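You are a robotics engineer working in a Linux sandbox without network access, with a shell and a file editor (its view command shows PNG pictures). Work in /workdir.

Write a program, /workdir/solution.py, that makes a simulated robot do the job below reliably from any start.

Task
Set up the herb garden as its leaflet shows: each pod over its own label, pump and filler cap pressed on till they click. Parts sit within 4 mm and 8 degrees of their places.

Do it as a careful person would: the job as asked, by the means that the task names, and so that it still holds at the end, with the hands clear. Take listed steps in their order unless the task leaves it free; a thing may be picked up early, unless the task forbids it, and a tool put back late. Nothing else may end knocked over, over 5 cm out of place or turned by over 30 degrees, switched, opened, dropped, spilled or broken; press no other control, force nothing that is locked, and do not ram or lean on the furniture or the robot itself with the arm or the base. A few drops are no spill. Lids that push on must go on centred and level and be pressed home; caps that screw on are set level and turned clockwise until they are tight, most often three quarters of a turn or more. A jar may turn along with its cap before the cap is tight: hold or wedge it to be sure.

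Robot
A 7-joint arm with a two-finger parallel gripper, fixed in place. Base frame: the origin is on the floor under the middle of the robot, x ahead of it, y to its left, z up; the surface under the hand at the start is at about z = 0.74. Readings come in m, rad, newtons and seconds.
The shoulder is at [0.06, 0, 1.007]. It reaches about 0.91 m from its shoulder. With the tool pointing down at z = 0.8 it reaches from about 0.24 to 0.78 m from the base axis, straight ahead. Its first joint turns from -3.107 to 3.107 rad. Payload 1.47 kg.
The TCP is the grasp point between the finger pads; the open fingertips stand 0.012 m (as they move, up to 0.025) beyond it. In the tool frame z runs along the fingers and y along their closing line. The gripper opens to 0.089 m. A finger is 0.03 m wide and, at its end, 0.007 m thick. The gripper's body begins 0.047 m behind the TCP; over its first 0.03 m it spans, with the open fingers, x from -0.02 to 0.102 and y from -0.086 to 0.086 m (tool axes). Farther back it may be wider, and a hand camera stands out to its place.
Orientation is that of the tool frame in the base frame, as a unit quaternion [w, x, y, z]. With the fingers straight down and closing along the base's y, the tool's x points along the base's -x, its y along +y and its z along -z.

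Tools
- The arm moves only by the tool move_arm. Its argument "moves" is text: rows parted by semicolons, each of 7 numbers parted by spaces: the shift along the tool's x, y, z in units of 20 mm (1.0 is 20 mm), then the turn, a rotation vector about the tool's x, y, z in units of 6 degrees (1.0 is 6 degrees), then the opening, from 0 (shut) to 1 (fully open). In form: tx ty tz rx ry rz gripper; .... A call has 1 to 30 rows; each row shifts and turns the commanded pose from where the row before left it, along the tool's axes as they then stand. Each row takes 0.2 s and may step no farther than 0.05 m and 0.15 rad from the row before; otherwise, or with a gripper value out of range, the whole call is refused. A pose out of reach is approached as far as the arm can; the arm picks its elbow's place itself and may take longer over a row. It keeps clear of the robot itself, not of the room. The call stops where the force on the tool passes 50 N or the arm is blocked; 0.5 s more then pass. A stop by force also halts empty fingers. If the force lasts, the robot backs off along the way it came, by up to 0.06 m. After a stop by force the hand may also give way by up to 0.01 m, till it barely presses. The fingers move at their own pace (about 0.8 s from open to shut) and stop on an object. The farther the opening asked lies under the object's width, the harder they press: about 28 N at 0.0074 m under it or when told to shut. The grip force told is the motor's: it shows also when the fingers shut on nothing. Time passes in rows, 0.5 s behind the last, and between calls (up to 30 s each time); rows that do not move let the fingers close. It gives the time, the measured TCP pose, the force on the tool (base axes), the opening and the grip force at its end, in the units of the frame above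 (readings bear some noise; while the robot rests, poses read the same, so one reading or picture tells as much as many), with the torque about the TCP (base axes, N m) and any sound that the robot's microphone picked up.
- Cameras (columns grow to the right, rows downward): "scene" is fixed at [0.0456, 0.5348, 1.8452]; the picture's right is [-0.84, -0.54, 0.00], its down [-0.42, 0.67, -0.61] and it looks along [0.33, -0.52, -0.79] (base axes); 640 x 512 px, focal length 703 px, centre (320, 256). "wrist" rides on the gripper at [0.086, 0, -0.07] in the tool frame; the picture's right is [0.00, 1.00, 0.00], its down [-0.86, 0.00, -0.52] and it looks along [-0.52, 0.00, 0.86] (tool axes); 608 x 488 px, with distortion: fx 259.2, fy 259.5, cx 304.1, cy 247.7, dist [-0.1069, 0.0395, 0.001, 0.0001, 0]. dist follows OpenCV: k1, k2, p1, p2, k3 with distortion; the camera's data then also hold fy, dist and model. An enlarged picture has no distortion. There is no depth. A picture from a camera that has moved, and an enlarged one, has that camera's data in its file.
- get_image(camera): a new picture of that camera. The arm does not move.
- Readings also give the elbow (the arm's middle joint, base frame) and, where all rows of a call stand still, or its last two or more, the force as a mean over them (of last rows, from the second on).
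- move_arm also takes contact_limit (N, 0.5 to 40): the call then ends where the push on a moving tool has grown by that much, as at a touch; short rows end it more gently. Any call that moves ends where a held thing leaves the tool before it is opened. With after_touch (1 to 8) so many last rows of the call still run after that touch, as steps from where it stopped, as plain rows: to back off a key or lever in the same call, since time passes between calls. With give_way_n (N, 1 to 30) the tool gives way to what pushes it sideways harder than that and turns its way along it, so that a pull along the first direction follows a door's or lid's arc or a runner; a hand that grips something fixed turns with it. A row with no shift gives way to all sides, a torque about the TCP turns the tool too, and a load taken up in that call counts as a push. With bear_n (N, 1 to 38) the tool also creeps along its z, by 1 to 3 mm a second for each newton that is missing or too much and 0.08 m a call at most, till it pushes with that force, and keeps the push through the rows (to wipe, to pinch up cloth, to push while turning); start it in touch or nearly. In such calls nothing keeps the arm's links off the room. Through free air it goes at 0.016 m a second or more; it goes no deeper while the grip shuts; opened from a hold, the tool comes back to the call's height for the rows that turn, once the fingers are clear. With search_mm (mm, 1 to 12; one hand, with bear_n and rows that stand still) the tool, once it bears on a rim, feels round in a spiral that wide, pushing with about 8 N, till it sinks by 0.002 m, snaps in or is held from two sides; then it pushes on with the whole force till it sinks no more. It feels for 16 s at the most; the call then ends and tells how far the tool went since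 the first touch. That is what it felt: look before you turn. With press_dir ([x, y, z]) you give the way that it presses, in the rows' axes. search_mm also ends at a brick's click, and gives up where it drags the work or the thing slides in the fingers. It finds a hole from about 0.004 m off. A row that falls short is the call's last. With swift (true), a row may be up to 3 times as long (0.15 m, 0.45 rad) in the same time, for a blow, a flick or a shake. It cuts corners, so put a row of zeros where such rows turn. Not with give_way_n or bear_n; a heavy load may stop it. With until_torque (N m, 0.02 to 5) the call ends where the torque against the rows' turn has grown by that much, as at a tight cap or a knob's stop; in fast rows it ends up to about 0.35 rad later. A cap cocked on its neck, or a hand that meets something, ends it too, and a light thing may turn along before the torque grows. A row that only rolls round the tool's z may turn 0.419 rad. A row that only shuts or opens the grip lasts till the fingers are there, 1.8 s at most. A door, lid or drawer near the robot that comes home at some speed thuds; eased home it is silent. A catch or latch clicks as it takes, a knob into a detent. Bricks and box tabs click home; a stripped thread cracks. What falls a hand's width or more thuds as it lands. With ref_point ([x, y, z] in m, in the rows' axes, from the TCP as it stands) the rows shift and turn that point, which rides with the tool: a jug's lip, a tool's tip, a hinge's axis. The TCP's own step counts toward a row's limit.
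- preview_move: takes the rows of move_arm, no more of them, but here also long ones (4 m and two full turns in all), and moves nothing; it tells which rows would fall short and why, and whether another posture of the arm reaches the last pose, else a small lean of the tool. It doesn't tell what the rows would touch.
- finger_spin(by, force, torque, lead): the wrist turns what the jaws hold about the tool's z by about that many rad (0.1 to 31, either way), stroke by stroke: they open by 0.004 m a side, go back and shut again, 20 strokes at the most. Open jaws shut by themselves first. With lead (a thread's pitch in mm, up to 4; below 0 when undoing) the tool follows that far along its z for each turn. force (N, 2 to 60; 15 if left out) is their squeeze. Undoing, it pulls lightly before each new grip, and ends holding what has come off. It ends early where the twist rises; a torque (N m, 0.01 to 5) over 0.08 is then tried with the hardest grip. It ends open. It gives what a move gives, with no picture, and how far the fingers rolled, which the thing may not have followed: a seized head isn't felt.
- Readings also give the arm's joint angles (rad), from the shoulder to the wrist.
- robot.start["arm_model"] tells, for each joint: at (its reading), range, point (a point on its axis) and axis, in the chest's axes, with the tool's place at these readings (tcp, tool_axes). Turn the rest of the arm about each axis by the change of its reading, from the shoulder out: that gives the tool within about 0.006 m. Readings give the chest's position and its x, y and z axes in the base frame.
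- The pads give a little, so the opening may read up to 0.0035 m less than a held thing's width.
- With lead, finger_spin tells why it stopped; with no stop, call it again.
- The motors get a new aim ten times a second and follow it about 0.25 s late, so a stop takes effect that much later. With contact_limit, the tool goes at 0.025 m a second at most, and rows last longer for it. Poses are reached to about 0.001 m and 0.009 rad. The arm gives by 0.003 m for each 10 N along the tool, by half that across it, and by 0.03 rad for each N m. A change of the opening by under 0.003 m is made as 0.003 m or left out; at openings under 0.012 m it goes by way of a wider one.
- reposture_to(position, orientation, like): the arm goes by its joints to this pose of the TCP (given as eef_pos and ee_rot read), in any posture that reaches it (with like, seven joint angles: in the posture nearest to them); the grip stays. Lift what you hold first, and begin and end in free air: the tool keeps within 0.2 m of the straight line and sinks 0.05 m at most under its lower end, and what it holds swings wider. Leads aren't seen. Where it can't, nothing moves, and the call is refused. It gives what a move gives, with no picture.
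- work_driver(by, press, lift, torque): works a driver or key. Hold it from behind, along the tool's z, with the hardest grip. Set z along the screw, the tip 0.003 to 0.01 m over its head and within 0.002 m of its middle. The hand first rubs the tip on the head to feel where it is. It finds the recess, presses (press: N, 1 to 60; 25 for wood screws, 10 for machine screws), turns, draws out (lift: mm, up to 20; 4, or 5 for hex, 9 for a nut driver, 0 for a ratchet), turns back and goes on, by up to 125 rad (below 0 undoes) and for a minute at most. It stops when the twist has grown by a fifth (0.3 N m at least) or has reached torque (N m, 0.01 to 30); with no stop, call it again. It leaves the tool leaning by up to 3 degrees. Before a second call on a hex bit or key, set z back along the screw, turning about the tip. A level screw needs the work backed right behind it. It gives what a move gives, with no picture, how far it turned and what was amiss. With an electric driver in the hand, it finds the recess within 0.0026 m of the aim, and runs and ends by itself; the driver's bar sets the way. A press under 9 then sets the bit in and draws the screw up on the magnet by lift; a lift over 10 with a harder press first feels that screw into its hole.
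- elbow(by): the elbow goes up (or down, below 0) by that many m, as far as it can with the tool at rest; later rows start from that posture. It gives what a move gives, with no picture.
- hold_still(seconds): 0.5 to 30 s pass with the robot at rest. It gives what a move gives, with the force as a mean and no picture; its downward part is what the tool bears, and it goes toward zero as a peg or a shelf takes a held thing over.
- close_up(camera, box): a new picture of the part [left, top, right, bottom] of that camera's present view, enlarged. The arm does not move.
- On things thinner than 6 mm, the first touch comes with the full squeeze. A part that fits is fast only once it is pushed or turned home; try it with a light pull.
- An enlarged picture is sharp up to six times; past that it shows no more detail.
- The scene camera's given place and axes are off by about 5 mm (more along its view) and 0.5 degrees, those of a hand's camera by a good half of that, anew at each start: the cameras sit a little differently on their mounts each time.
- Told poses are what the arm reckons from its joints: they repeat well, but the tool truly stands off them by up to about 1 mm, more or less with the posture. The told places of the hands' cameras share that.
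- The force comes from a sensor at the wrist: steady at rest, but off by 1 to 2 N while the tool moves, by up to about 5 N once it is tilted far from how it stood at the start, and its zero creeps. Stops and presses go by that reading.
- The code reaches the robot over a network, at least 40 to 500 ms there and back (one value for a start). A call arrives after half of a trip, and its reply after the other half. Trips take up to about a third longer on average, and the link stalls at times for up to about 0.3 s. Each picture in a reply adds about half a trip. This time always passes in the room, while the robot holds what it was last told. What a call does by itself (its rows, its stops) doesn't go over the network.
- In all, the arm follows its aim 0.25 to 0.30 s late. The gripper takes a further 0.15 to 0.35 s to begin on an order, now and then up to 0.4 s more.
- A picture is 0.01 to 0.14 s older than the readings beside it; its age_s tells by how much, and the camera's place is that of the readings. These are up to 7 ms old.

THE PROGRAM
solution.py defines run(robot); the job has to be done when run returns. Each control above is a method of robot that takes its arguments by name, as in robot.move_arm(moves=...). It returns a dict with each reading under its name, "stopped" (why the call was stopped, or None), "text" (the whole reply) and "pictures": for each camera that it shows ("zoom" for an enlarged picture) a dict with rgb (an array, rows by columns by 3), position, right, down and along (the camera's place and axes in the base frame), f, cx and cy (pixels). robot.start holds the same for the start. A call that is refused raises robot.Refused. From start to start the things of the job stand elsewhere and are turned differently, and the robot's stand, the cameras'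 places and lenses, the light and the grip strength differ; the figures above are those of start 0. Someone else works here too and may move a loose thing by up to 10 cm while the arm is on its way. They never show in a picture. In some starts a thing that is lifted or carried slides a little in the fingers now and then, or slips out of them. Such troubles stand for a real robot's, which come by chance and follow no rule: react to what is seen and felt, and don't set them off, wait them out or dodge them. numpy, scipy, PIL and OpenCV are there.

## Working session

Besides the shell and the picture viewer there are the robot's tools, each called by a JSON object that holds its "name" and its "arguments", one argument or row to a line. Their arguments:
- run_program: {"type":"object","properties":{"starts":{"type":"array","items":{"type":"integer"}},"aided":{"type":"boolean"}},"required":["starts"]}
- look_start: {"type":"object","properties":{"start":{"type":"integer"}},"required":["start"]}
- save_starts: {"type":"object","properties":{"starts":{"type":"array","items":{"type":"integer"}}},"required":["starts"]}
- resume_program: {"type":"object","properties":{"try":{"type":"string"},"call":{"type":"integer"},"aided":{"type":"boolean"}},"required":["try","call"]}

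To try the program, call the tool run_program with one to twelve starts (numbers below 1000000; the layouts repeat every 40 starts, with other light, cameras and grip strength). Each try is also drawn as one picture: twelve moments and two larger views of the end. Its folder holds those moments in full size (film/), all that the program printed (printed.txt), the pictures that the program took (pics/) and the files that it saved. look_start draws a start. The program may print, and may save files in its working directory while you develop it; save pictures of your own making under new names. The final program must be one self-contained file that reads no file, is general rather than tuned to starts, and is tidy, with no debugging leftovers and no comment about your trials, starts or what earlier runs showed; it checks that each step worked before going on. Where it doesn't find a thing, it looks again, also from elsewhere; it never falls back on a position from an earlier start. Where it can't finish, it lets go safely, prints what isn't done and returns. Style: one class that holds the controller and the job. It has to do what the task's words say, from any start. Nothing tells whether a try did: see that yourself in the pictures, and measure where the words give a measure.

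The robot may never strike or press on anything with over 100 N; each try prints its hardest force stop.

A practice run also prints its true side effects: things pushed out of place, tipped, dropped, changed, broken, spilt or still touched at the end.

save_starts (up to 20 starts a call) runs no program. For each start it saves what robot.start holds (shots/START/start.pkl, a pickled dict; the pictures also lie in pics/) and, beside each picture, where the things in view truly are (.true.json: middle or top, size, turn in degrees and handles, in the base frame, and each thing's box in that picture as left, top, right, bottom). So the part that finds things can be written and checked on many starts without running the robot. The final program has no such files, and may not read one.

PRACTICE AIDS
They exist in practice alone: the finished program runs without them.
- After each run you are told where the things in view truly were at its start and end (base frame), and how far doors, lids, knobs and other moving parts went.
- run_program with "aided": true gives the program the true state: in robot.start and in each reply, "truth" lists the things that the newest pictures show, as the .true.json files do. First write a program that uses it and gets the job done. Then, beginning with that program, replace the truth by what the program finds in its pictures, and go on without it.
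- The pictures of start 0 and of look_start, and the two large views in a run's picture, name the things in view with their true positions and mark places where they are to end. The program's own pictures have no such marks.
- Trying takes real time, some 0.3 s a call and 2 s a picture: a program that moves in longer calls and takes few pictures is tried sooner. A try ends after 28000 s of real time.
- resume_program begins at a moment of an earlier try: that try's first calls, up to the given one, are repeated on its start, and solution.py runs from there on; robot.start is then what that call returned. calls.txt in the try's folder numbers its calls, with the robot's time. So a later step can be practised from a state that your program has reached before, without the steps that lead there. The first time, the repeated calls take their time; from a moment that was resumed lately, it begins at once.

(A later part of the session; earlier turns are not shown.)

```bash
cd /workdir; ls; wc -l src/*
```

```text
__pycache__
dev
pics
runs
shots
solution.py
src
start0
  219 src/a_head.py
   18 src/b_class.py
  177 src/b_parts.py
  183 src/c_motion.py
  301 src/d_vision.py
  135 src/e_plan.py
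  306 src/f_job.py
 1339 total
```

```bash
cd /workdir; cat src/a_head.py src/b_parts.py src/b_class.py src/c_motion.py
```

```text
"""Sets up the herb garden kit in the order of its leaflet.

Parts are found by fitting their outlines to pictures of the hand camera, which is first
calibrated on the tank. Grips and routes are chosen with a model of the
hand, the arm and the bench. Poses are 4 x 4 matrices; lengths are in metres.
"""
from contextlib import suppress
from itertools import cycle, permutations, product
from types import SimpleNamespace as Record

import cv2
import numpy as np
from numpy.linalg import inv, norm
from scipy.fft import fft2, ifft2
from scipy.ndimage import gaussian_filter, maximum_filter
from scipy.spatial.transform import Rotation

UP = np.array([0.0, 0.0, 1.0])
DOWN = np.diag([-1.0, 1.0, -1.0, 1.0])
FULL_OPENING = 0.0888
HARDEST_PRESS = 47
BOARD_THICKNESS = 0.008
BOARD_LEVEL = 0.74 + BOARD_THICKNESS


def pose(shift=(0, 0, 0), turn=(0, 0, 0)):
    """A pose from a shift and a rotation vector."""
    matrix = np.eye(4)
    matrix[:3, :3] = cv2.Rodrigues(np.array(turn, float))[0]
    matrix[:3, 3] = shift
    return matrix


def spin(degrees):
    return pose(turn=np.radians(degrees) * UP)


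def pitch(degrees):
    return pose(turn=(0, np.radians(degrees), 0))


def raised(frame, height):
    return pose(height * UP) @ frame


def carry(frame, points):
    """Points of a frame, given in the frame's parent."""
    return np.asarray(points) @ frame[:3, :3].T + frame[:3, 3]


def turn_of(frame):
    return Rotation.from_matrix(frame[..., :3, :3]).as_rotvec()


def unit(vectors):
    return vectors / np.maximum(norm(vectors, axis=-1, keepdims=True), 1e-12)


def wrap(angle):
    return (angle + np.pi) % (2 * np.pi) - np.pi


def swing(start, end):
    """The rotation vector of the shortest turn from one direction to another."""
    axis = np.cross(start, end)
    return unit(axis) * np.arctan2(norm(axis), start @ end)


def summits(scores):
    """Where scores that run round a circle have their peaks, the highest first."""
    peaks = np.flatnonzero(scores == maximum_filter(scores, 5, mode="wrap"))
    return peaks[np.argsort(-scores[peaks])]


def tilt_of(frame):
    return np.degrees(np.arccos(np.clip(frame[2, 2], -1, 1)))


def grounded(kind, frame, level):
    """A part's pose, raised or lowered till its lowest point is at a level."""
    return raised(frame, level - carry(frame, SHAPES[kind].edges[:, :3])[:, 2].min())


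def overturned(kind, frame):
    return frame @ pose(2 * SHAPES[kind].middle) @ pitch(180)


def box(xs, ys, zs):
    """A solid: its middle's pose, its half sizes and whether it is round about z."""
    low, high = np.sort(np.array([xs, ys, zs], float)).T
    return pose((low + high) / 2), (high - low) / 2, False


def drum(radius, zs, x=0.0, y=0.0):
    return box((x - radius, x + radius), (y - radius, y + radius), zs)[:2] + (True,)


def placed(frame, solids):
    return [(frame @ middle, half, rounded) for middle, half, rounded in solids]


def distance(points, solids):
    """How far points lie outside the nearest of the solids; below zero inside."""
    nearest = np.full(points.shape[:-1], 1.0)
    for middle, half, rounded in solids:
        over = abs((points - middle[:3, 3]) @ middle[:3, :3])
        if rounded:
            over[..., 0], over[..., 1] = np.hypot(over[..., 0], over[..., 1]), -1
        over -= half
        gap = norm(np.maximum(over, 0), axis=-1) + np.minimum(over.max(-1), 0)
        nearest = np.minimum(nearest, gap)
    return nearest


def hidden(points, eye, solids):
    """Which points have one of the solids between them and the eye."""
    if not solids:
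        return np.zeros(len(points), bool)
    middles, halves, rounded = (np.array(column) for column in zip(*solids))
    start = (points - middles[:, None, :3, 3]) @ middles[:, :3, :3]
    ray = (eye - points) @ middles[:, :3, :3] + 1e-9
    near, far = (-halves[:, None] - start) / ray, (halves[:, None] - start) / ray
    enter, leave = np.minimum(near, far).max(2), np.maximum(near, far).min(2)
    square = (ray[..., :2] ** 2).sum(2)
    closest = -(start[..., :2] * ray[..., :2]).sum(2) / square
    inside = closest ** 2 - ((start[..., :2] ** 2).sum(2) - halves[:, :1] ** 2) / square
    chord = np.where(rounded[:, None], np.sqrt(np.maximum(inside, 0)), np.inf)
    enter, leave = np.maximum(enter, closest - chord), np.minimum(leave, closest + chord)
    return (np.maximum(enter, 0) + 0.001 / norm(eye - points, axis=1) < np.minimum(leave, 1)).any(0)


def balls(solids):
    """Balls (x, y, z, radius) that stand in for solids when clearances are worked out."""
    found = []
    for middle, half, rounded in solids:
        radius = half.min()
        steps = [np.linspace(radius - h, h - radius, 1 + int(np.ceil(
            2 * (h - radius) / max(1.5 * radius, 0.008) - 1e-6))) for h in half]
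        inner = np.array(list(product(*steps)))
        if rounded:
            inner[:, :2] /= np.maximum(norm(inner[:, :2], axis=1, keepdims=True)
                                       / (half[0] - radius + 1e-9), 1)
        else:
            corners = np.array(list(product((-1, 1), repeat=3))) * (half - radius / 5)
            found.append(np.c_[carry(middle, corners), np.full(8, radius / 5)])
        found.append(np.c_[carry(middle, inner), np.full(len(inner), radius)])
    return np.vstack(found)


def tip_reach(opening):
    """How far the fingertips stand beyond the TCP; the fingers swing on 55 mm links."""
    return np.sqrt(0.055 ** 2 - (0.0355 - (FULL_OPENING - opening) / 2) ** 2) - 0.0298


def finger_solids(opening):
    tip, solids = tip_reach(opening), []
    knuckle = np.array([0.046 + 0.39 * opening, -0.036 - 0.35 * opening])
    for side in (-1, 1):
        face = side * opening / 2
        solids += [box((-0.0155, 0.0155), (face, face + side * 0.007), (tip - 0.039, tip)),
                   box((-0.009, 0.009), (face + side * 0.006, face + side * 0.014),
                       (tip - 0.039, tip - 0.008)),
                   box((-0.014, 0.014), (face + side * 0.003, face + side * 0.018),
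                       (tip - 0.06, tip - 0.038)),
                   box((-0.007, 0.007), (face + side * 0.014, side * (knuckle[0] + 0.007)),
                       (knuckle[1] - 0.012, (knuckle[1] + tip - 0.03) / 2))]
    return solids


HAND_BODY = [box((-0.027, 0.027), (-0.051, 0.051), (-0.1, -0.047)),
             box((-0.036, 0.036), (-0.05, 0.05), (-0.15, -0.095)),
             box((-0.057, -0.03), (-0.022, 0.022), (-0.12, -0.08)),
             drum(0.04, (-0.29, -0.13))]
HAND_CAMERA = [box((0.076, 0.108), (-0.014, 0.014), (-0.098, -0.061)),
               box((0.04, 0.085), (-0.008, 0.008), (-0.125, -0.09))]
CAMERA = pose((0.086, 0, -0.07)) @ pitch(-31.1) @ spin(90)


def hand_solids(*openings):
    """The hand with its fingers at each of the openings."""
    return sum(map(finger_solids, openings), HAND_BODY + HAND_CAMERA)


def line(start, end, shade=0, count=10):
    """Samples of an edge: place, direction, and shade (1: brighter to its left, -1: darker)."""
    start, end = np.array(start, float), np.array(end, float)
    places = start + np.outer(np.linspace(0.08, 0.92, count), end - start)
    return np.c_[places, np.tile(unit(end - start), (count, 1)), np.full(count, shade)]


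def rectangle(xs, ys, z, shade=0, spacing=0.008):
    corners = np.array([(xs[0], ys[0], z), (xs[1], ys[0], z), (xs[1], ys[1], z), (xs[0], ys[1], z)])
    return np.vstack([line(a, b, shade, max(5, int(norm(b - a) / spacing)))
                      for a, b in zip(corners, np.roll(corners, -1, 0))])


def circle(radius, z, shade=0, x=0.0, y=0.0, count=40):
    angle = np.arange(count) * 2 * np.pi / count
    cos, sin, one = np.cos(angle), np.sin(angle), np.ones(count)
    return np.c_[x + radius * cos, y + radius * sin, z * one, -sin, cos, 0 * one, shade * one]


def flanks(profile, eye):
    """Samples of the lines along which a round part's sides turn away from the eye."""
    samples, bearing = [np.empty((0, 7))], np.arctan2(eye[1], eye[0])
    for (r0, z0), (r1, z1) in zip(profile, profile[1:]):
        cos = (r0 + (r1 - r0) * (eye[2] - z0) / max(z1 - z0, 1e-9)) / np.hypot(eye[0], eye[1])
        if z1 - z0 > 0.004 and abs(cos) < 1:
            for angle in (bearing - np.arccos(cos), bearing + np.arccos(cos)):
                out = np.array([np.cos(angle), np.sin(angle), 0])
                samples.append(line(r0 * out + z0 * UP, r1 * out + z1 * UP, 0, 2 + int((z1 - z0) / 0.004)))
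    return np.vstack(samples)


def tints(colours):
    """Warmth, greenness and lightness; the first two hardly change with the amount of light."""
    return np.log(colours + 6) @ np.float32([[1, -0.68, 1 / 3], [0, 1, 1 / 3], [-1, -0.32, 1 / 3]])


def grip(point, width, depth, lean=0, side=0.0, turn=0, cost=0.0):
    """A hold with a point of the part so deep between the pads and so far off their middle."""
    tool = (pose(point) @ spin(turn) @ pitch(lean) @ DOWN
            @ pose((side, 0, depth - tip_reach(width))))
    return Record(tool=tool, point=np.array(point), width=width, rough=False,
                  cost=cost + abs(lean) / 40 + abs(side) / 0.05)


def fitting(grips, solids):
    """Those grips in which the hand does not run into the part itself, the cheapest first."""
    hands = {width: balls(hand_solids(width + 0.002)) for width in {hold.width for hold in grips}}
    return sorted((hold for hold in grips if (distance(carry(hold.tool, hands[hold.width][:, :3]), solids)
                                              > hands[hold.width][:, 3]).all()), key=lambda hold: hold.cost)


def rough_grips(shape, frame):
    """Grips across a part as it happens to lie, only good for getting it out of a tight spot."""
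    body, grips = balls(shape.solids), []
    for yaw, lean, depth in product(range(0, 360, 20), (0, 25, 50), (0.006, -0.002)):
        axes = inv(frame) @ pose(carry(frame, shape.middle)) @ spin(yaw) @ pitch(lean)
        x, y, z = carry(inv(axes), body[:, :3]).T
        between = (abs(x) < 0.0155 + body[:, 3]) & (z + body[:, 3] > -depth)
        low, high = (y - body[:, 3])[between].min(initial=1), (y + body[:, 3])[between].max(initial=-1)
        if 0 < high - low < 0.075:
            hold = grip((0, (low + high) / 2, 0), round(high - low + 0.001, 3), depth,
                        cost=8 + lean / 40 + 100 * (high - low) - 300 * depth)
            hold.tool, hold.point, hold.rough = axes @ hold.tool, carry(axes, hold.point), True
            grips.append(hold)
    return fitting(grips, shape.solids) + [Record(**{**vars(hold), "rough": True}) for hold in shape.grips]


def leaning_grips(height, width, cost=0.0, leans=range(15, 136, 15)):
    return [grip((0, 0, height), width, depth, sign * lean, side, cost=cost)
            for lean, sign in product(leans, (1, -1))
            for depth, side in ((0.008, 0), (0.006, 0.011), (0.006, -0.011))]


def angular(solids, edges, tint, grips=(), turns=(0,), twist=3.0):
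    """A part made of blocks."""
    middle = np.average([solid[0][:3, 3] for solid in solids], 0, [solid[1].prod() for solid in solids])
    edges = np.vstack(edges)
    return Record(solids=solids, core=solids, profile=[], round=False, edges=edges, tint=tint, turns=turns,
                  grips=fitting(grips, solids), middle=middle, twist=twist,
                  radius=norm(edges[:, :3] - middle, axis=1).max(),
                  long_axes=np.eye(3)[:, [edges[:, :3].std(0).argmax()]])


def turned(profile, rings, tint, grips):
    """A part that is round about its z, from radii and heights in millimetres."""
    profile, solids, core = np.array(profile) / 1000, [], []
    for (r0, z0), (r1, z1) in zip(profile, profile[1:]):
        if z1 > z0:
            solids.append(drum(max(r0, r1), (z0, z1)))
            cuts = np.linspace((r0, z0), (r1, z1), 2 + int(min(abs(r1 - r0), z1 - z0) / 0.001))
            core += [drum(min(a[0], b[0]) - 0.0002, (a[1], b[1])) for a, b in zip(cuts, cuts[1:])]
    shape = angular(solids, [circle(r / 1000, z / 1000, count=int(12 + 1.5 * r)) for r, z in rings],
                    tint, grips, range(0, 360, 15), 12)
    shape.profile, shape.core, shape.round, shape.long_axes = profile, core, True, np.eye(3)
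    return shape


def pod(tint):
    return turned([(11.5, 0), (14.8, 30), (14.8, 55)], [(11.5, 0), (14.8, 55), (12.8, 55)], tint,
                  [grip((0, 0, 0.049), 0.03, 0.006)] + leaning_grips(0.048, 0.03)
                  + leaning_grips(0.036, 0.03, 1.0))


# Colours: the middle and the half range of warmth, greenness and lightness beside the board's.
BLACK = (-0.05, 0, -2.0), (0.3, 0.12, 1.45)
WHITE = (0, 0, 0.3), (0.2, 0.03, 0.9)

# The kit, in the tank's frame: the origin lies under the tank's middle, x points to its socket.
PEG, CUP, NECK, SOCKET = (-0.018, -0.095), (0.026, -0.116), (-0.02, -0.112), (0.072, 0.0)
HOLES = (0.095, 0.025, -0.045)
LAMP_BLOCKS = (((-0.092, -0.0538), (-0.109, 0.109), (0.001, 0.015)),
               ((-0.054, -0.014), (-0.0116, 0.0116), (0.0004, 0.0156)),
               ((-0.0146, 0.0146), (-0.0146, 0.0146), (0.0004, 0.0275)))
SHAPES = {
    "tank": angular(
        [box((-0.055, 0.055), (-0.15, 0.15), (0, 0.008)), box((0.054, 0.09), (-0.018, 0.018), (0, 0.059)),
         box((-0.055, -0.048), (-0.15, 0.15), (0, 0.059)), box((0.048, 0.055), (-0.15, 0.15), (0, 0.059)),
         box((-0.055, 0.055), (-0.15, -0.143), (0, 0.059)), box((-0.055, 0.055), (0.143, 0.15), (0, 0.059)),
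         drum(0.0135, (0, 0.03), *CUP)],
        [rectangle((-0.055, 0.055), (-0.15, 0.15), 0.0595, 1),
         rectangle((-0.0515, 0.0515), (-0.1465, 0.1465), 0.0595, -1),
         rectangle((-0.055, 0.055), (-0.15, 0.15), 0, spacing=0.02),
         rectangle((0.0627, 0.0813), (-0.0093, 0.0093), 0.06, -1),
         rectangle((0.054, 0.09), (-0.018, 0.018), 0.06)[:15], circle(0.0105, 0.03, -1, *CUP, 20)], WHITE),
    "deck": angular(
        [box((-0.0505, 0.0505), (-0.1455, 0.1455), (0, 0.006)), drum(0.012, (0, 0.014), *NECK),
         box((-0.0435, -0.0365), (-0.03, 0.01), (0, 0.026))],
        [rectangle((-0.0505, 0.0505), (-0.1455, 0.1455), 0.006), circle(0.009, 0.014, -1, *NECK, 24),
         circle(0.005, 0.006, 0, *CUP, 12)] + [circle(0.0208, 0.006, 0, 0, y, 30) for y in HOLES],
        ((-0.08, 0.052, 0), (0.2, 0.03, 0.9)),
        [grip((-0.04, -0.01, height), 0.007, 0.007, lean, turn=turn, cost=cost)
         for height, cost in ((0.017, 0), (0.021, 0.6)) for turn in (90, 270)
         for lean in (0, 15, -15, 30, -30)], twist=0.7),
    "lamp": angular(
        [box(*sides) for sides in LAMP_BLOCKS],
        [rectangle(xs, ys, z, spacing=min(0.008, ys[1] / 4)) for xs, ys, zs in LAMP_BLOCKS[::2] for z in zs]
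        + [line((-0.053, y, z), (-0.015, y, z)) for y, z in product(*LAMP_BLOCKS[1][1:])], WHITE,
        [grip(point, width, 0.005, lean, side, turn + flip, cost)
         for point, width, turn, cost in (((-0.034, 0, 0.0085), 0.024, 0, 0), ((0, 0, 0.021), 0.029, 0, 3),
                                          *(((-0.073, y, 0.0095), 0.039, 90, 35 * abs(y))
                                            for y in (0.032, -0.032, 0.065, -0.065, 0.09, -0.09)))
< truncated lines 325-330 >
..., half), z, spacing=0.0015)
         for half, z in ((0.009, 0.001), (0.009, 0.188), (0.0075, 0.19))]
        + [line((x, y, 0), (x, y, 0.19), count=16) for x, y in product((-0.009, 0.009), repeat=2)],
        ((0.05, 0, 0), (0.25, 0.04, 0.9)),
        [grip((0, 0, 0.175), 0.018, 0.015)] + leaning_grips(0.17, 0.018), range(0, 360, 90)),
    "pump": turned([(15, 0.4), (15, 26), (13, 28), (4, 28), (4, 36)], [(15, 0.4), (15, 26), (13, 28), (4, 36)], BLACK,
                   [grip((0, 0, 0.02), 0.03, 0.008)] + leaning_grips(0.02, 0.03)),
    "float": turned([(8.8, 0), (9.8, 2), (9.8, 26), (3, 31), (3, 74.5), (0.9, 78)],
                    [(8.8, 0), (9.8, 2), (9.8, 26), (3, 74.5), (0.9, 78)], ((1.05, -0.55, 0), (0.55, 0.3, 2)),
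                    [grip((0, 0, 0.07), 0.006, 0.007)] + leaning_grips(0.07, 0.006)
                    + leaning_grips(0.018, 0.0196, 1.0)),
    "basket": turned([(15, 0), (20, 38.5), (26, 38.5), (26, 40), (20, 40), (20, 50)],
                     [(15, 0), (26, 38.5), (26, 40), (20, 50), (17, 50)], BLACK,
                     [grip((0, 0, 0.046), 0.04, 0.0045)] + leaning_grips(0.039, 0.052, 0.3)),
    "basil": pod(((0.22, 0.5, 0), (0.4, 0.3, 2))),
    "sage": pod(((-0.12, -0.33, 0), (0.35, 0.17, 2))),
    "dill": pod(((1.25, 0.17, 0), (0.55, 0.15, 2))),
    "dome": turned([(24.2, 0), (24.2, 21.5), (21, 28), (12, 31)], [(24.2, 0), (24.2, 21.5), (21, 28)],
                   ((-0.1, 0.085, 0.2), (0.3, 0.055, 1)),
                   [grip((0, 0, 0.015), 0.048, 0.007)] + leaning_grips(0.017, 0.048)),
    "cap": turned([(16, 0), (16, 14), (14, 16)], [(12.5, 0), (16, 0), (16, 14), (14, 16)], ((-0.85, 0.16, 0), (0.45, 0.17, 2)),
                  [grip((0, 0, 0.01), 0.032, 0.006)] + leaning_grips(0.012, 0.032)
                  + leaning_grips(0.004, 0.032, leans=(105, 120, 135, 150))),
}
BOARD = box((-0.25, 0.13), (-0.37, 0.37), (-BOARD_THICKNESS, 0))
TABLE = box((-0.8, 0.6), (-1.2, 1.2), (-0.1, -BOARD_THICKNESS))
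POST_STAND = pose((-0.1, -0.2, 0))
STAND_BLOCK = placed(POST_STAND, [box((-0.018, 0.018), (-0.018, 0.018), (0, 0.024))])[0]
LEAFLET_FOOT = pose((0.18, 0.03, -BOARD_THICKNESS))
LEAFLET = placed(pitch(30), [box((-0.001, 0.03), (-0.215, 0.215), (-0.02, 0.3))])
SURROUNDINGS = [box((0.19, 0.6), (-1, 1), (0, 0.1)), box((-0.3, 0.6), (0.4, 1), (0, 0.1)),
                box((-0.3, 0.6), (-1, -0.43), (0, 0.1))]
ROBOT_COLUMN = [drum(0.07, (0.6, 0.9), 0.06), drum(0.095, (0.88, 1.07), 0.06)]
UNEXPLORED = box((0.15, 1), (-1, 1), (0.6, 0.96))



def step(kind, owner, place, mouth, sight=(0, 0, 0.025), drops=(0,), press=None, play=0.0004):
    """A part's place on its owner, how high above that it enters, and how to get it there."""
    return Record(kind=kind, owner=owner, place=pose(place), mouth=mouth, sight=np.array(sight),
                  drops=drops, press=press, play=play, catch=0.0045 if press else min(0.01, 0.6 * mouth), part=None, detours=0)


def leaflet_steps(tank, herbs):
    falls = (0, 0.003, 0.006, 0.01)
    deck = step("deck", tank, (0, 0, 0.052), 0.034, (-0.09, 0, 0.03))
    deck.catch = 0.0045
    baskets = [step("basket", deck, (0, y, -0.032), 0.038, drops=falls, play=0.002) for y in HOLES]
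    post = step("post", tank, (*SOCKET, 0.022), 0.038)
    return [step("pump", tank, (*PEG, 0.008), 0.008, press=(0.017, 0.028)),
            step("float", tank, (*CUP, 0.008), 0.022), deck, *baskets,
            *(step(herb, basket, (0, 0, 0.0035), 0.0465, drops=falls, play=0.002) for herb, basket in zip(herbs, baskets)),
            *(step("dome", basket, (0, 0, 0.0412), 0.018, drops=falls[:3]) for basket in baskets),
            step("cap", deck, (*NECK, 0.006), 0.008, press=(0.0, 0.016)),
            post, step("lamp", post, (0, 0, 0.168), 0.022, (0, 0, 0.04))]


HERBS = ("basil", "sage", "dill")
KIT = ("post", "deck", "lamp", "cap", "float", *HERBS, *["dome"] * 3, *["basket"] * 3, "pump")

UPRIGHT, FALLEN = (0,), (88, 72, 45, 20, 180)

# How far a fit may shift (m) and turn (rad) a part, along and about its axes.
ANY_WAY = (0.01, 0.01, 0.01, 0.3, 0.3, 0.3)
LEVEL = (0.01, 0.01, 0.0005, 0.001, 0.001, 0.1)
NUDGED = (0.002, 0.002, 0.0001, 0.001, 0.001, 0.02)
IN_THE_FINGERS = (0.0004, 0.0005, 0.003, 0.015, 0.07, 0.015)

Setback = RuntimeError


class HerbGarden:
    """The controller and the job."""

    def __init__(self, robot):
        self.robot = robot
        self.clicked = False
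        self.opening = FULL_OPENING
        self.held = self.hold = self.in_hand = self.taken_at = self.bench = self.step = None
        self.spacings = cycle((0.15, 0.19, 0.12, 0.17))
        self.tank = Record(kind="tank", frame=None, seated=True)
        self.parts = [self.tank] + [Record(kind=kind, frame=None, seated=False) for kind in KIT]
        self.leaflet, self.steps, self.false_finds, self.bumps = LEAFLET_FOOT, [], [], []
        self.correction, self.balance = np.eye(4), np.zeros(3, np.float32)
        self.note(robot.start)

    # ---- The arm ----

    def note(self, reply):
        """Takes over the readings of a reply."""
        w, x, y, z = reply["ee_rot"]
        self.tool = pose(reply["eef_pos"], Rotation.from_quat([x, y, z, w]).as_rotvec())
        self.joints = np.array(reply["joint angles"])
        self.width, self.squeeze = reply["width"], reply["gripper_force"]
        self.force = np.array(reply["wrist_force"])
        self.clicked |= any(sound in str(reply.get("heard")) for sound in ("snap", "click"))
        return reply

    def chain(self, joints):
        """The tool's poses and the joints' places and axes for rows of joint angles."""
        model = self.robot.start["arm_model"]
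        frames = np.tile(pose(self.robot.start["chest position"]), (len(joints), 1, 1))
        places, axes = [], []
        for point, axis, angle in zip(np.array(model["point"]), np.array(model["axis"]),
                                      (joints - model["at"]).T):
            places.append(frames[:, :3, :3] @ point + frames[:, :3, 3])
            axes.append(frames[:, :3, :3] @ axis)
            step = np.tile(np.eye(4), (len(joints), 1, 1))
            step[:, :3, :3] = Rotation.from_rotvec(np.outer(angle, axis)).as_matrix()
            step[:, :3, 3] = point - step[:, :3, :3] @ point
            frames = frames @ step
        tool = pose(model["tcp"], Rotation.from_matrix(np.array(model["tool_axes"]).T).as_rotvec())
        return frames @ tool, np.stack(places, 1), np.stack(axes, 1)

    def postures(self, tools):
        """Joint angles with the elbow on top for tool poses, and how much room the joints keep."""
        bearing = np.arctan2(tools[:, 1, 3], tools[:, 0, 3] - 0.06)
        heading = np.array([self.heading(tool)[0] for tool in tools])
        joints = np.tile([0.0, 0.2, 0.0, 1.6, 0.0, 1.35, 0.0], (len(tools), 1))
        joints[:, 0], joints[:, 6] = bearing, wrap(np.pi + bearing - heading)
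        for _ in range(25):
            reached, places, axes = self.chain(joints)
            error = np.c_[tools[:, :3, 3] - reached[:, :3, 3],
                          0.3 * turn_of(tools @ inv(reached))]
            lever = np.cross(axes, reached[:, None, :3, 3] - places)
            slope = np.concatenate([lever, 0.3 * axes], 2)
            slope[:, 2] = 0
            step = (slope @ np.linalg.solve(slope.transpose(0, 2, 1) @ slope + 1e-4 * np.eye(6),
                                            error[..., None]))[..., 0]
            joints += step / np.maximum(abs(step).max(1, keepdims=True) / 0.4, 1)
            joints[:, 3] = np.maximum(joints[:, 3], 0.35)
        joints[:, 6] = wrap(joints[:, 6])
        low, high = np.array(self.robot.start["arm_model"]["range"]).T
        low[1], low[3], low[5] = -0.75, 0.58, 0.15
        room = np.minimum(joints - low, high - joints).min(1)
        return joints, np.where(norm(error, axis=1) < 0.002, room, -1.0)

    @staticmethod
    def heading(tool):
        """A tool pose's turn about the vertical, and the lean that follows it."""
        lean = swing(-UP, tool[:3, 2])
        return turn_of(pose(turn=-lean) @ tool @ DOWN)[2], lean

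    def arm_clearance(self, joints, solids):
        places = self.chain(joints)[1]
        share = np.linspace(0, 1, 7)[:, None]
        forearm = places[:, None, 3] * (1 - share) + places[:, None, 5] * share
        return distance(forearm, solids).min(1) - 0.06

    @staticmethod
    def gaps(tools, shape, solids):
        """The gap between balls that ride with the tool and each solid, for each tool pose."""
        points = shape[:, :3] @ tools[:, :3, :3].transpose(0, 2, 1) + tools[:, None, :3, 3]
        hubs, reach = points.mean(1), norm(shape[:, :3] - shape[:, :3].mean(0), axis=1) + shape[:, 3]
        gaps = np.full((len(tools), len(solids)), 0.03)
        for column, solid in enumerate(solids):
            near = distance(hubs, [solid]) < reach.max() + 0.03
            gaps[near, column] = (distance(points[near], [solid]) - shape[:, 3]).min(1, initial=0.03)
        return gaps

    def send(self, tools, opening=None, rests=0, **options):
        """Moves through tool poses, one a row; gives why the arm stopped, if it did."""
        if opening is not None:
            self.opening = float(np.clip(opening, 0, FULL_OPENING))
        steps = [inv(a) @ b for a, b in zip([self.tool] + tools, tools)] + [np.eye(4)] * rests
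        rows = [" ".join(f"{value:.4f}" for value in [*step[:3, 3] / 0.02, *turn_of(step) / np.radians(6),
                                                      self.opening / FULL_OPENING]) for step in steps]
        for first in range(0, len(rows), 30):
            reply = self.note(self.robot.move_arm(moves="; ".join(rows[first:first + 30]), **options))
            if reply["stopped"] or "out of reach" in reply["text"]:
                return reply["stopped"] or "out of reach"
        return None

    def between(self, start, end, stride, whole_turns=0):
        """Evenly spaced tool poses from one pose to another."""
        (first, first_lean), (last, last_lean) = self.heading(start), self.heading(end)
        turn = wrap(last - first) + 2 * np.pi * whole_turns
        shift = end[:3, 3] - start[:3, 3]
        count = int(max(norm(shift) / stride, (abs(turn) + norm(last_lean - first_lean)) / 0.135)) + 1
        return [pose(start[:3, 3] + share * shift, first_lean + share * (last_lean - first_lean))
                @ pose(turn=(first + share * turn) * UP) @ DOWN
                for share in np.arange(1, count + 1) / count]

    def straight(self, goal, stride=0.02, **options):
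        return self.send(self.between(self.tool, goal, stride), **options)

    def centre(self, point, target, play):
        """Takes out what a move has left of the sideways error of a point that rides with the tool."""
        for _ in range(4):
            error = (target - carry(self.tool, point)) * (1, 1, 0)
            if norm(error) < play or self.send([pose(0.7 * error) @ self.tool], rests=1):
                break

    def set_fingers(self, opening):
        self.send([], opening, rests=1)

    def within_reach(self, tool):
        """A pose, shifted towards the middle of the arm's range as far as it takes to reach it."""
        outward = tool[:3, 3] * (1, 1, 0)
        way = unit(outward) * np.sign(0.45 - norm(outward))
        tools = np.array([pose(way * shift) @ tool for shift in np.arange(0, 0.4, 0.015)])
        return tools[np.minimum(self.postures(tools)[1], 0.08).argmax()]

    def routes(self, goal):
        """Ways up, across and down to a pose, the lowest first."""
        start = self.tool
        joints = self.postures(np.array([start, goal]))[0]
        roll = self.joints[6] + wrap(joints[0, 6] - self.joints[6])
        turn = joints[1, 0] - joints[0, 0] - joints[1, 6] + roll
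        shortest = wrap(self.heading(goal)[0] - self.heading(start)[0])
        whole_turns = round((turn - shortest) / (2 * np.pi))
        stride = 0.04 if self.held is None else 0.025
        lowest = max(start[2, 3], goal[2, 3])
        for height in np.arange(lowest, max(lowest + 0.01, 1.25), 0.03):
            corners = [self.within_reach(raised(end, height - end[2, 3])) for end in (start, goal)]
            yield (self.between(start, corners[0], stride) + corners[:1]
                   + self.between(*corners, stride, whole_turns) + corners[1:]
                   + self.between(corners[1], goal, 0.016))

    def clear_route(self, goal, opening):
        """The lowest route to a pose that keeps well clear of everything."""
        solids = self.obstacles()
        shape = balls(hand_solids(self.width, opening) if self.held is None else
                      hand_solids(self.width) + placed(self.in_hand, SHAPES[self.held.kind].solids))
        ends = self.gaps(np.array([self.tool, goal]), shape, solids).min(0)
        wanted, best = np.minimum(0.02, ends - 0.001), (np.inf, None)
        for route in self.routes(goal):
            tools = np.array(route)
            halves = tools.copy()
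            halves[1:, :3, 3] = (tools[1:, :3, 3] + tools[:-1, :3, 3]) / 2
            gaps = self.gaps(np.concatenate([tools, halves]), shape, solids).min(0)
            lack = (wanted - gaps).max()
            if lack >= best[0] or (gaps < np.minimum(0.002, wanted)).any():
                continue
            joints, room = self.postures(tools)
            lack = max(lack, 0.01 - self.arm_clearance(joints, solids[len(ROBOT_COLUMN):]).min())
            lack += 0.01 * (room.min() < -0.05)
            best = min(best, (lack, route), key=lambda option: option[0])
            if lack <= 0:
                break
        if best[0] > 0.03:
            raise Setback("no clear route")
        return best[1]

    def go(self, goal, opening):
        """Follows a clear route; gives why the arm stopped short, if it did."""
        for _ in range(3):
            stopped = self.send(self.clear_route(goal, opening), opening, rests=1)
            if stopped != "out of reach":
                break
        return stopped

    def raise_elbow(self):
        """The elbow wanders sideways as the arm moves; this brings it back on top, high over the bench."""
        for _ in range(4):
            if not self.go(self.within_reach(raised(self.tool, 1.22 - self.tool[2, 3])), self.opening):
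                break
        x, y, z, w = Rotation.from_matrix(self.tool[:3, :3]).as_quat()
        with suppress(self.robot.Refused):
            self.note(self.robot.reposture_to(position=self.tool[:3, 3].tolist(), orientation=[w, x, y, z],
                                              like=self.postures(self.tool[None])[0][0].tolist()))

    def travel(self, goal, opening=None):
        if abs(self.joints[2]) > (0.6 if self.held is None else 1.3):
            self.raise_elbow()
        stopped = self.go(goal, self.opening if opening is None else opening)
        if stopped or norm(self.tool[:3, 3] - goal[:3, 3]) > 0.01:
            raise Setback(f"the arm did not get there ({stopped})")
```

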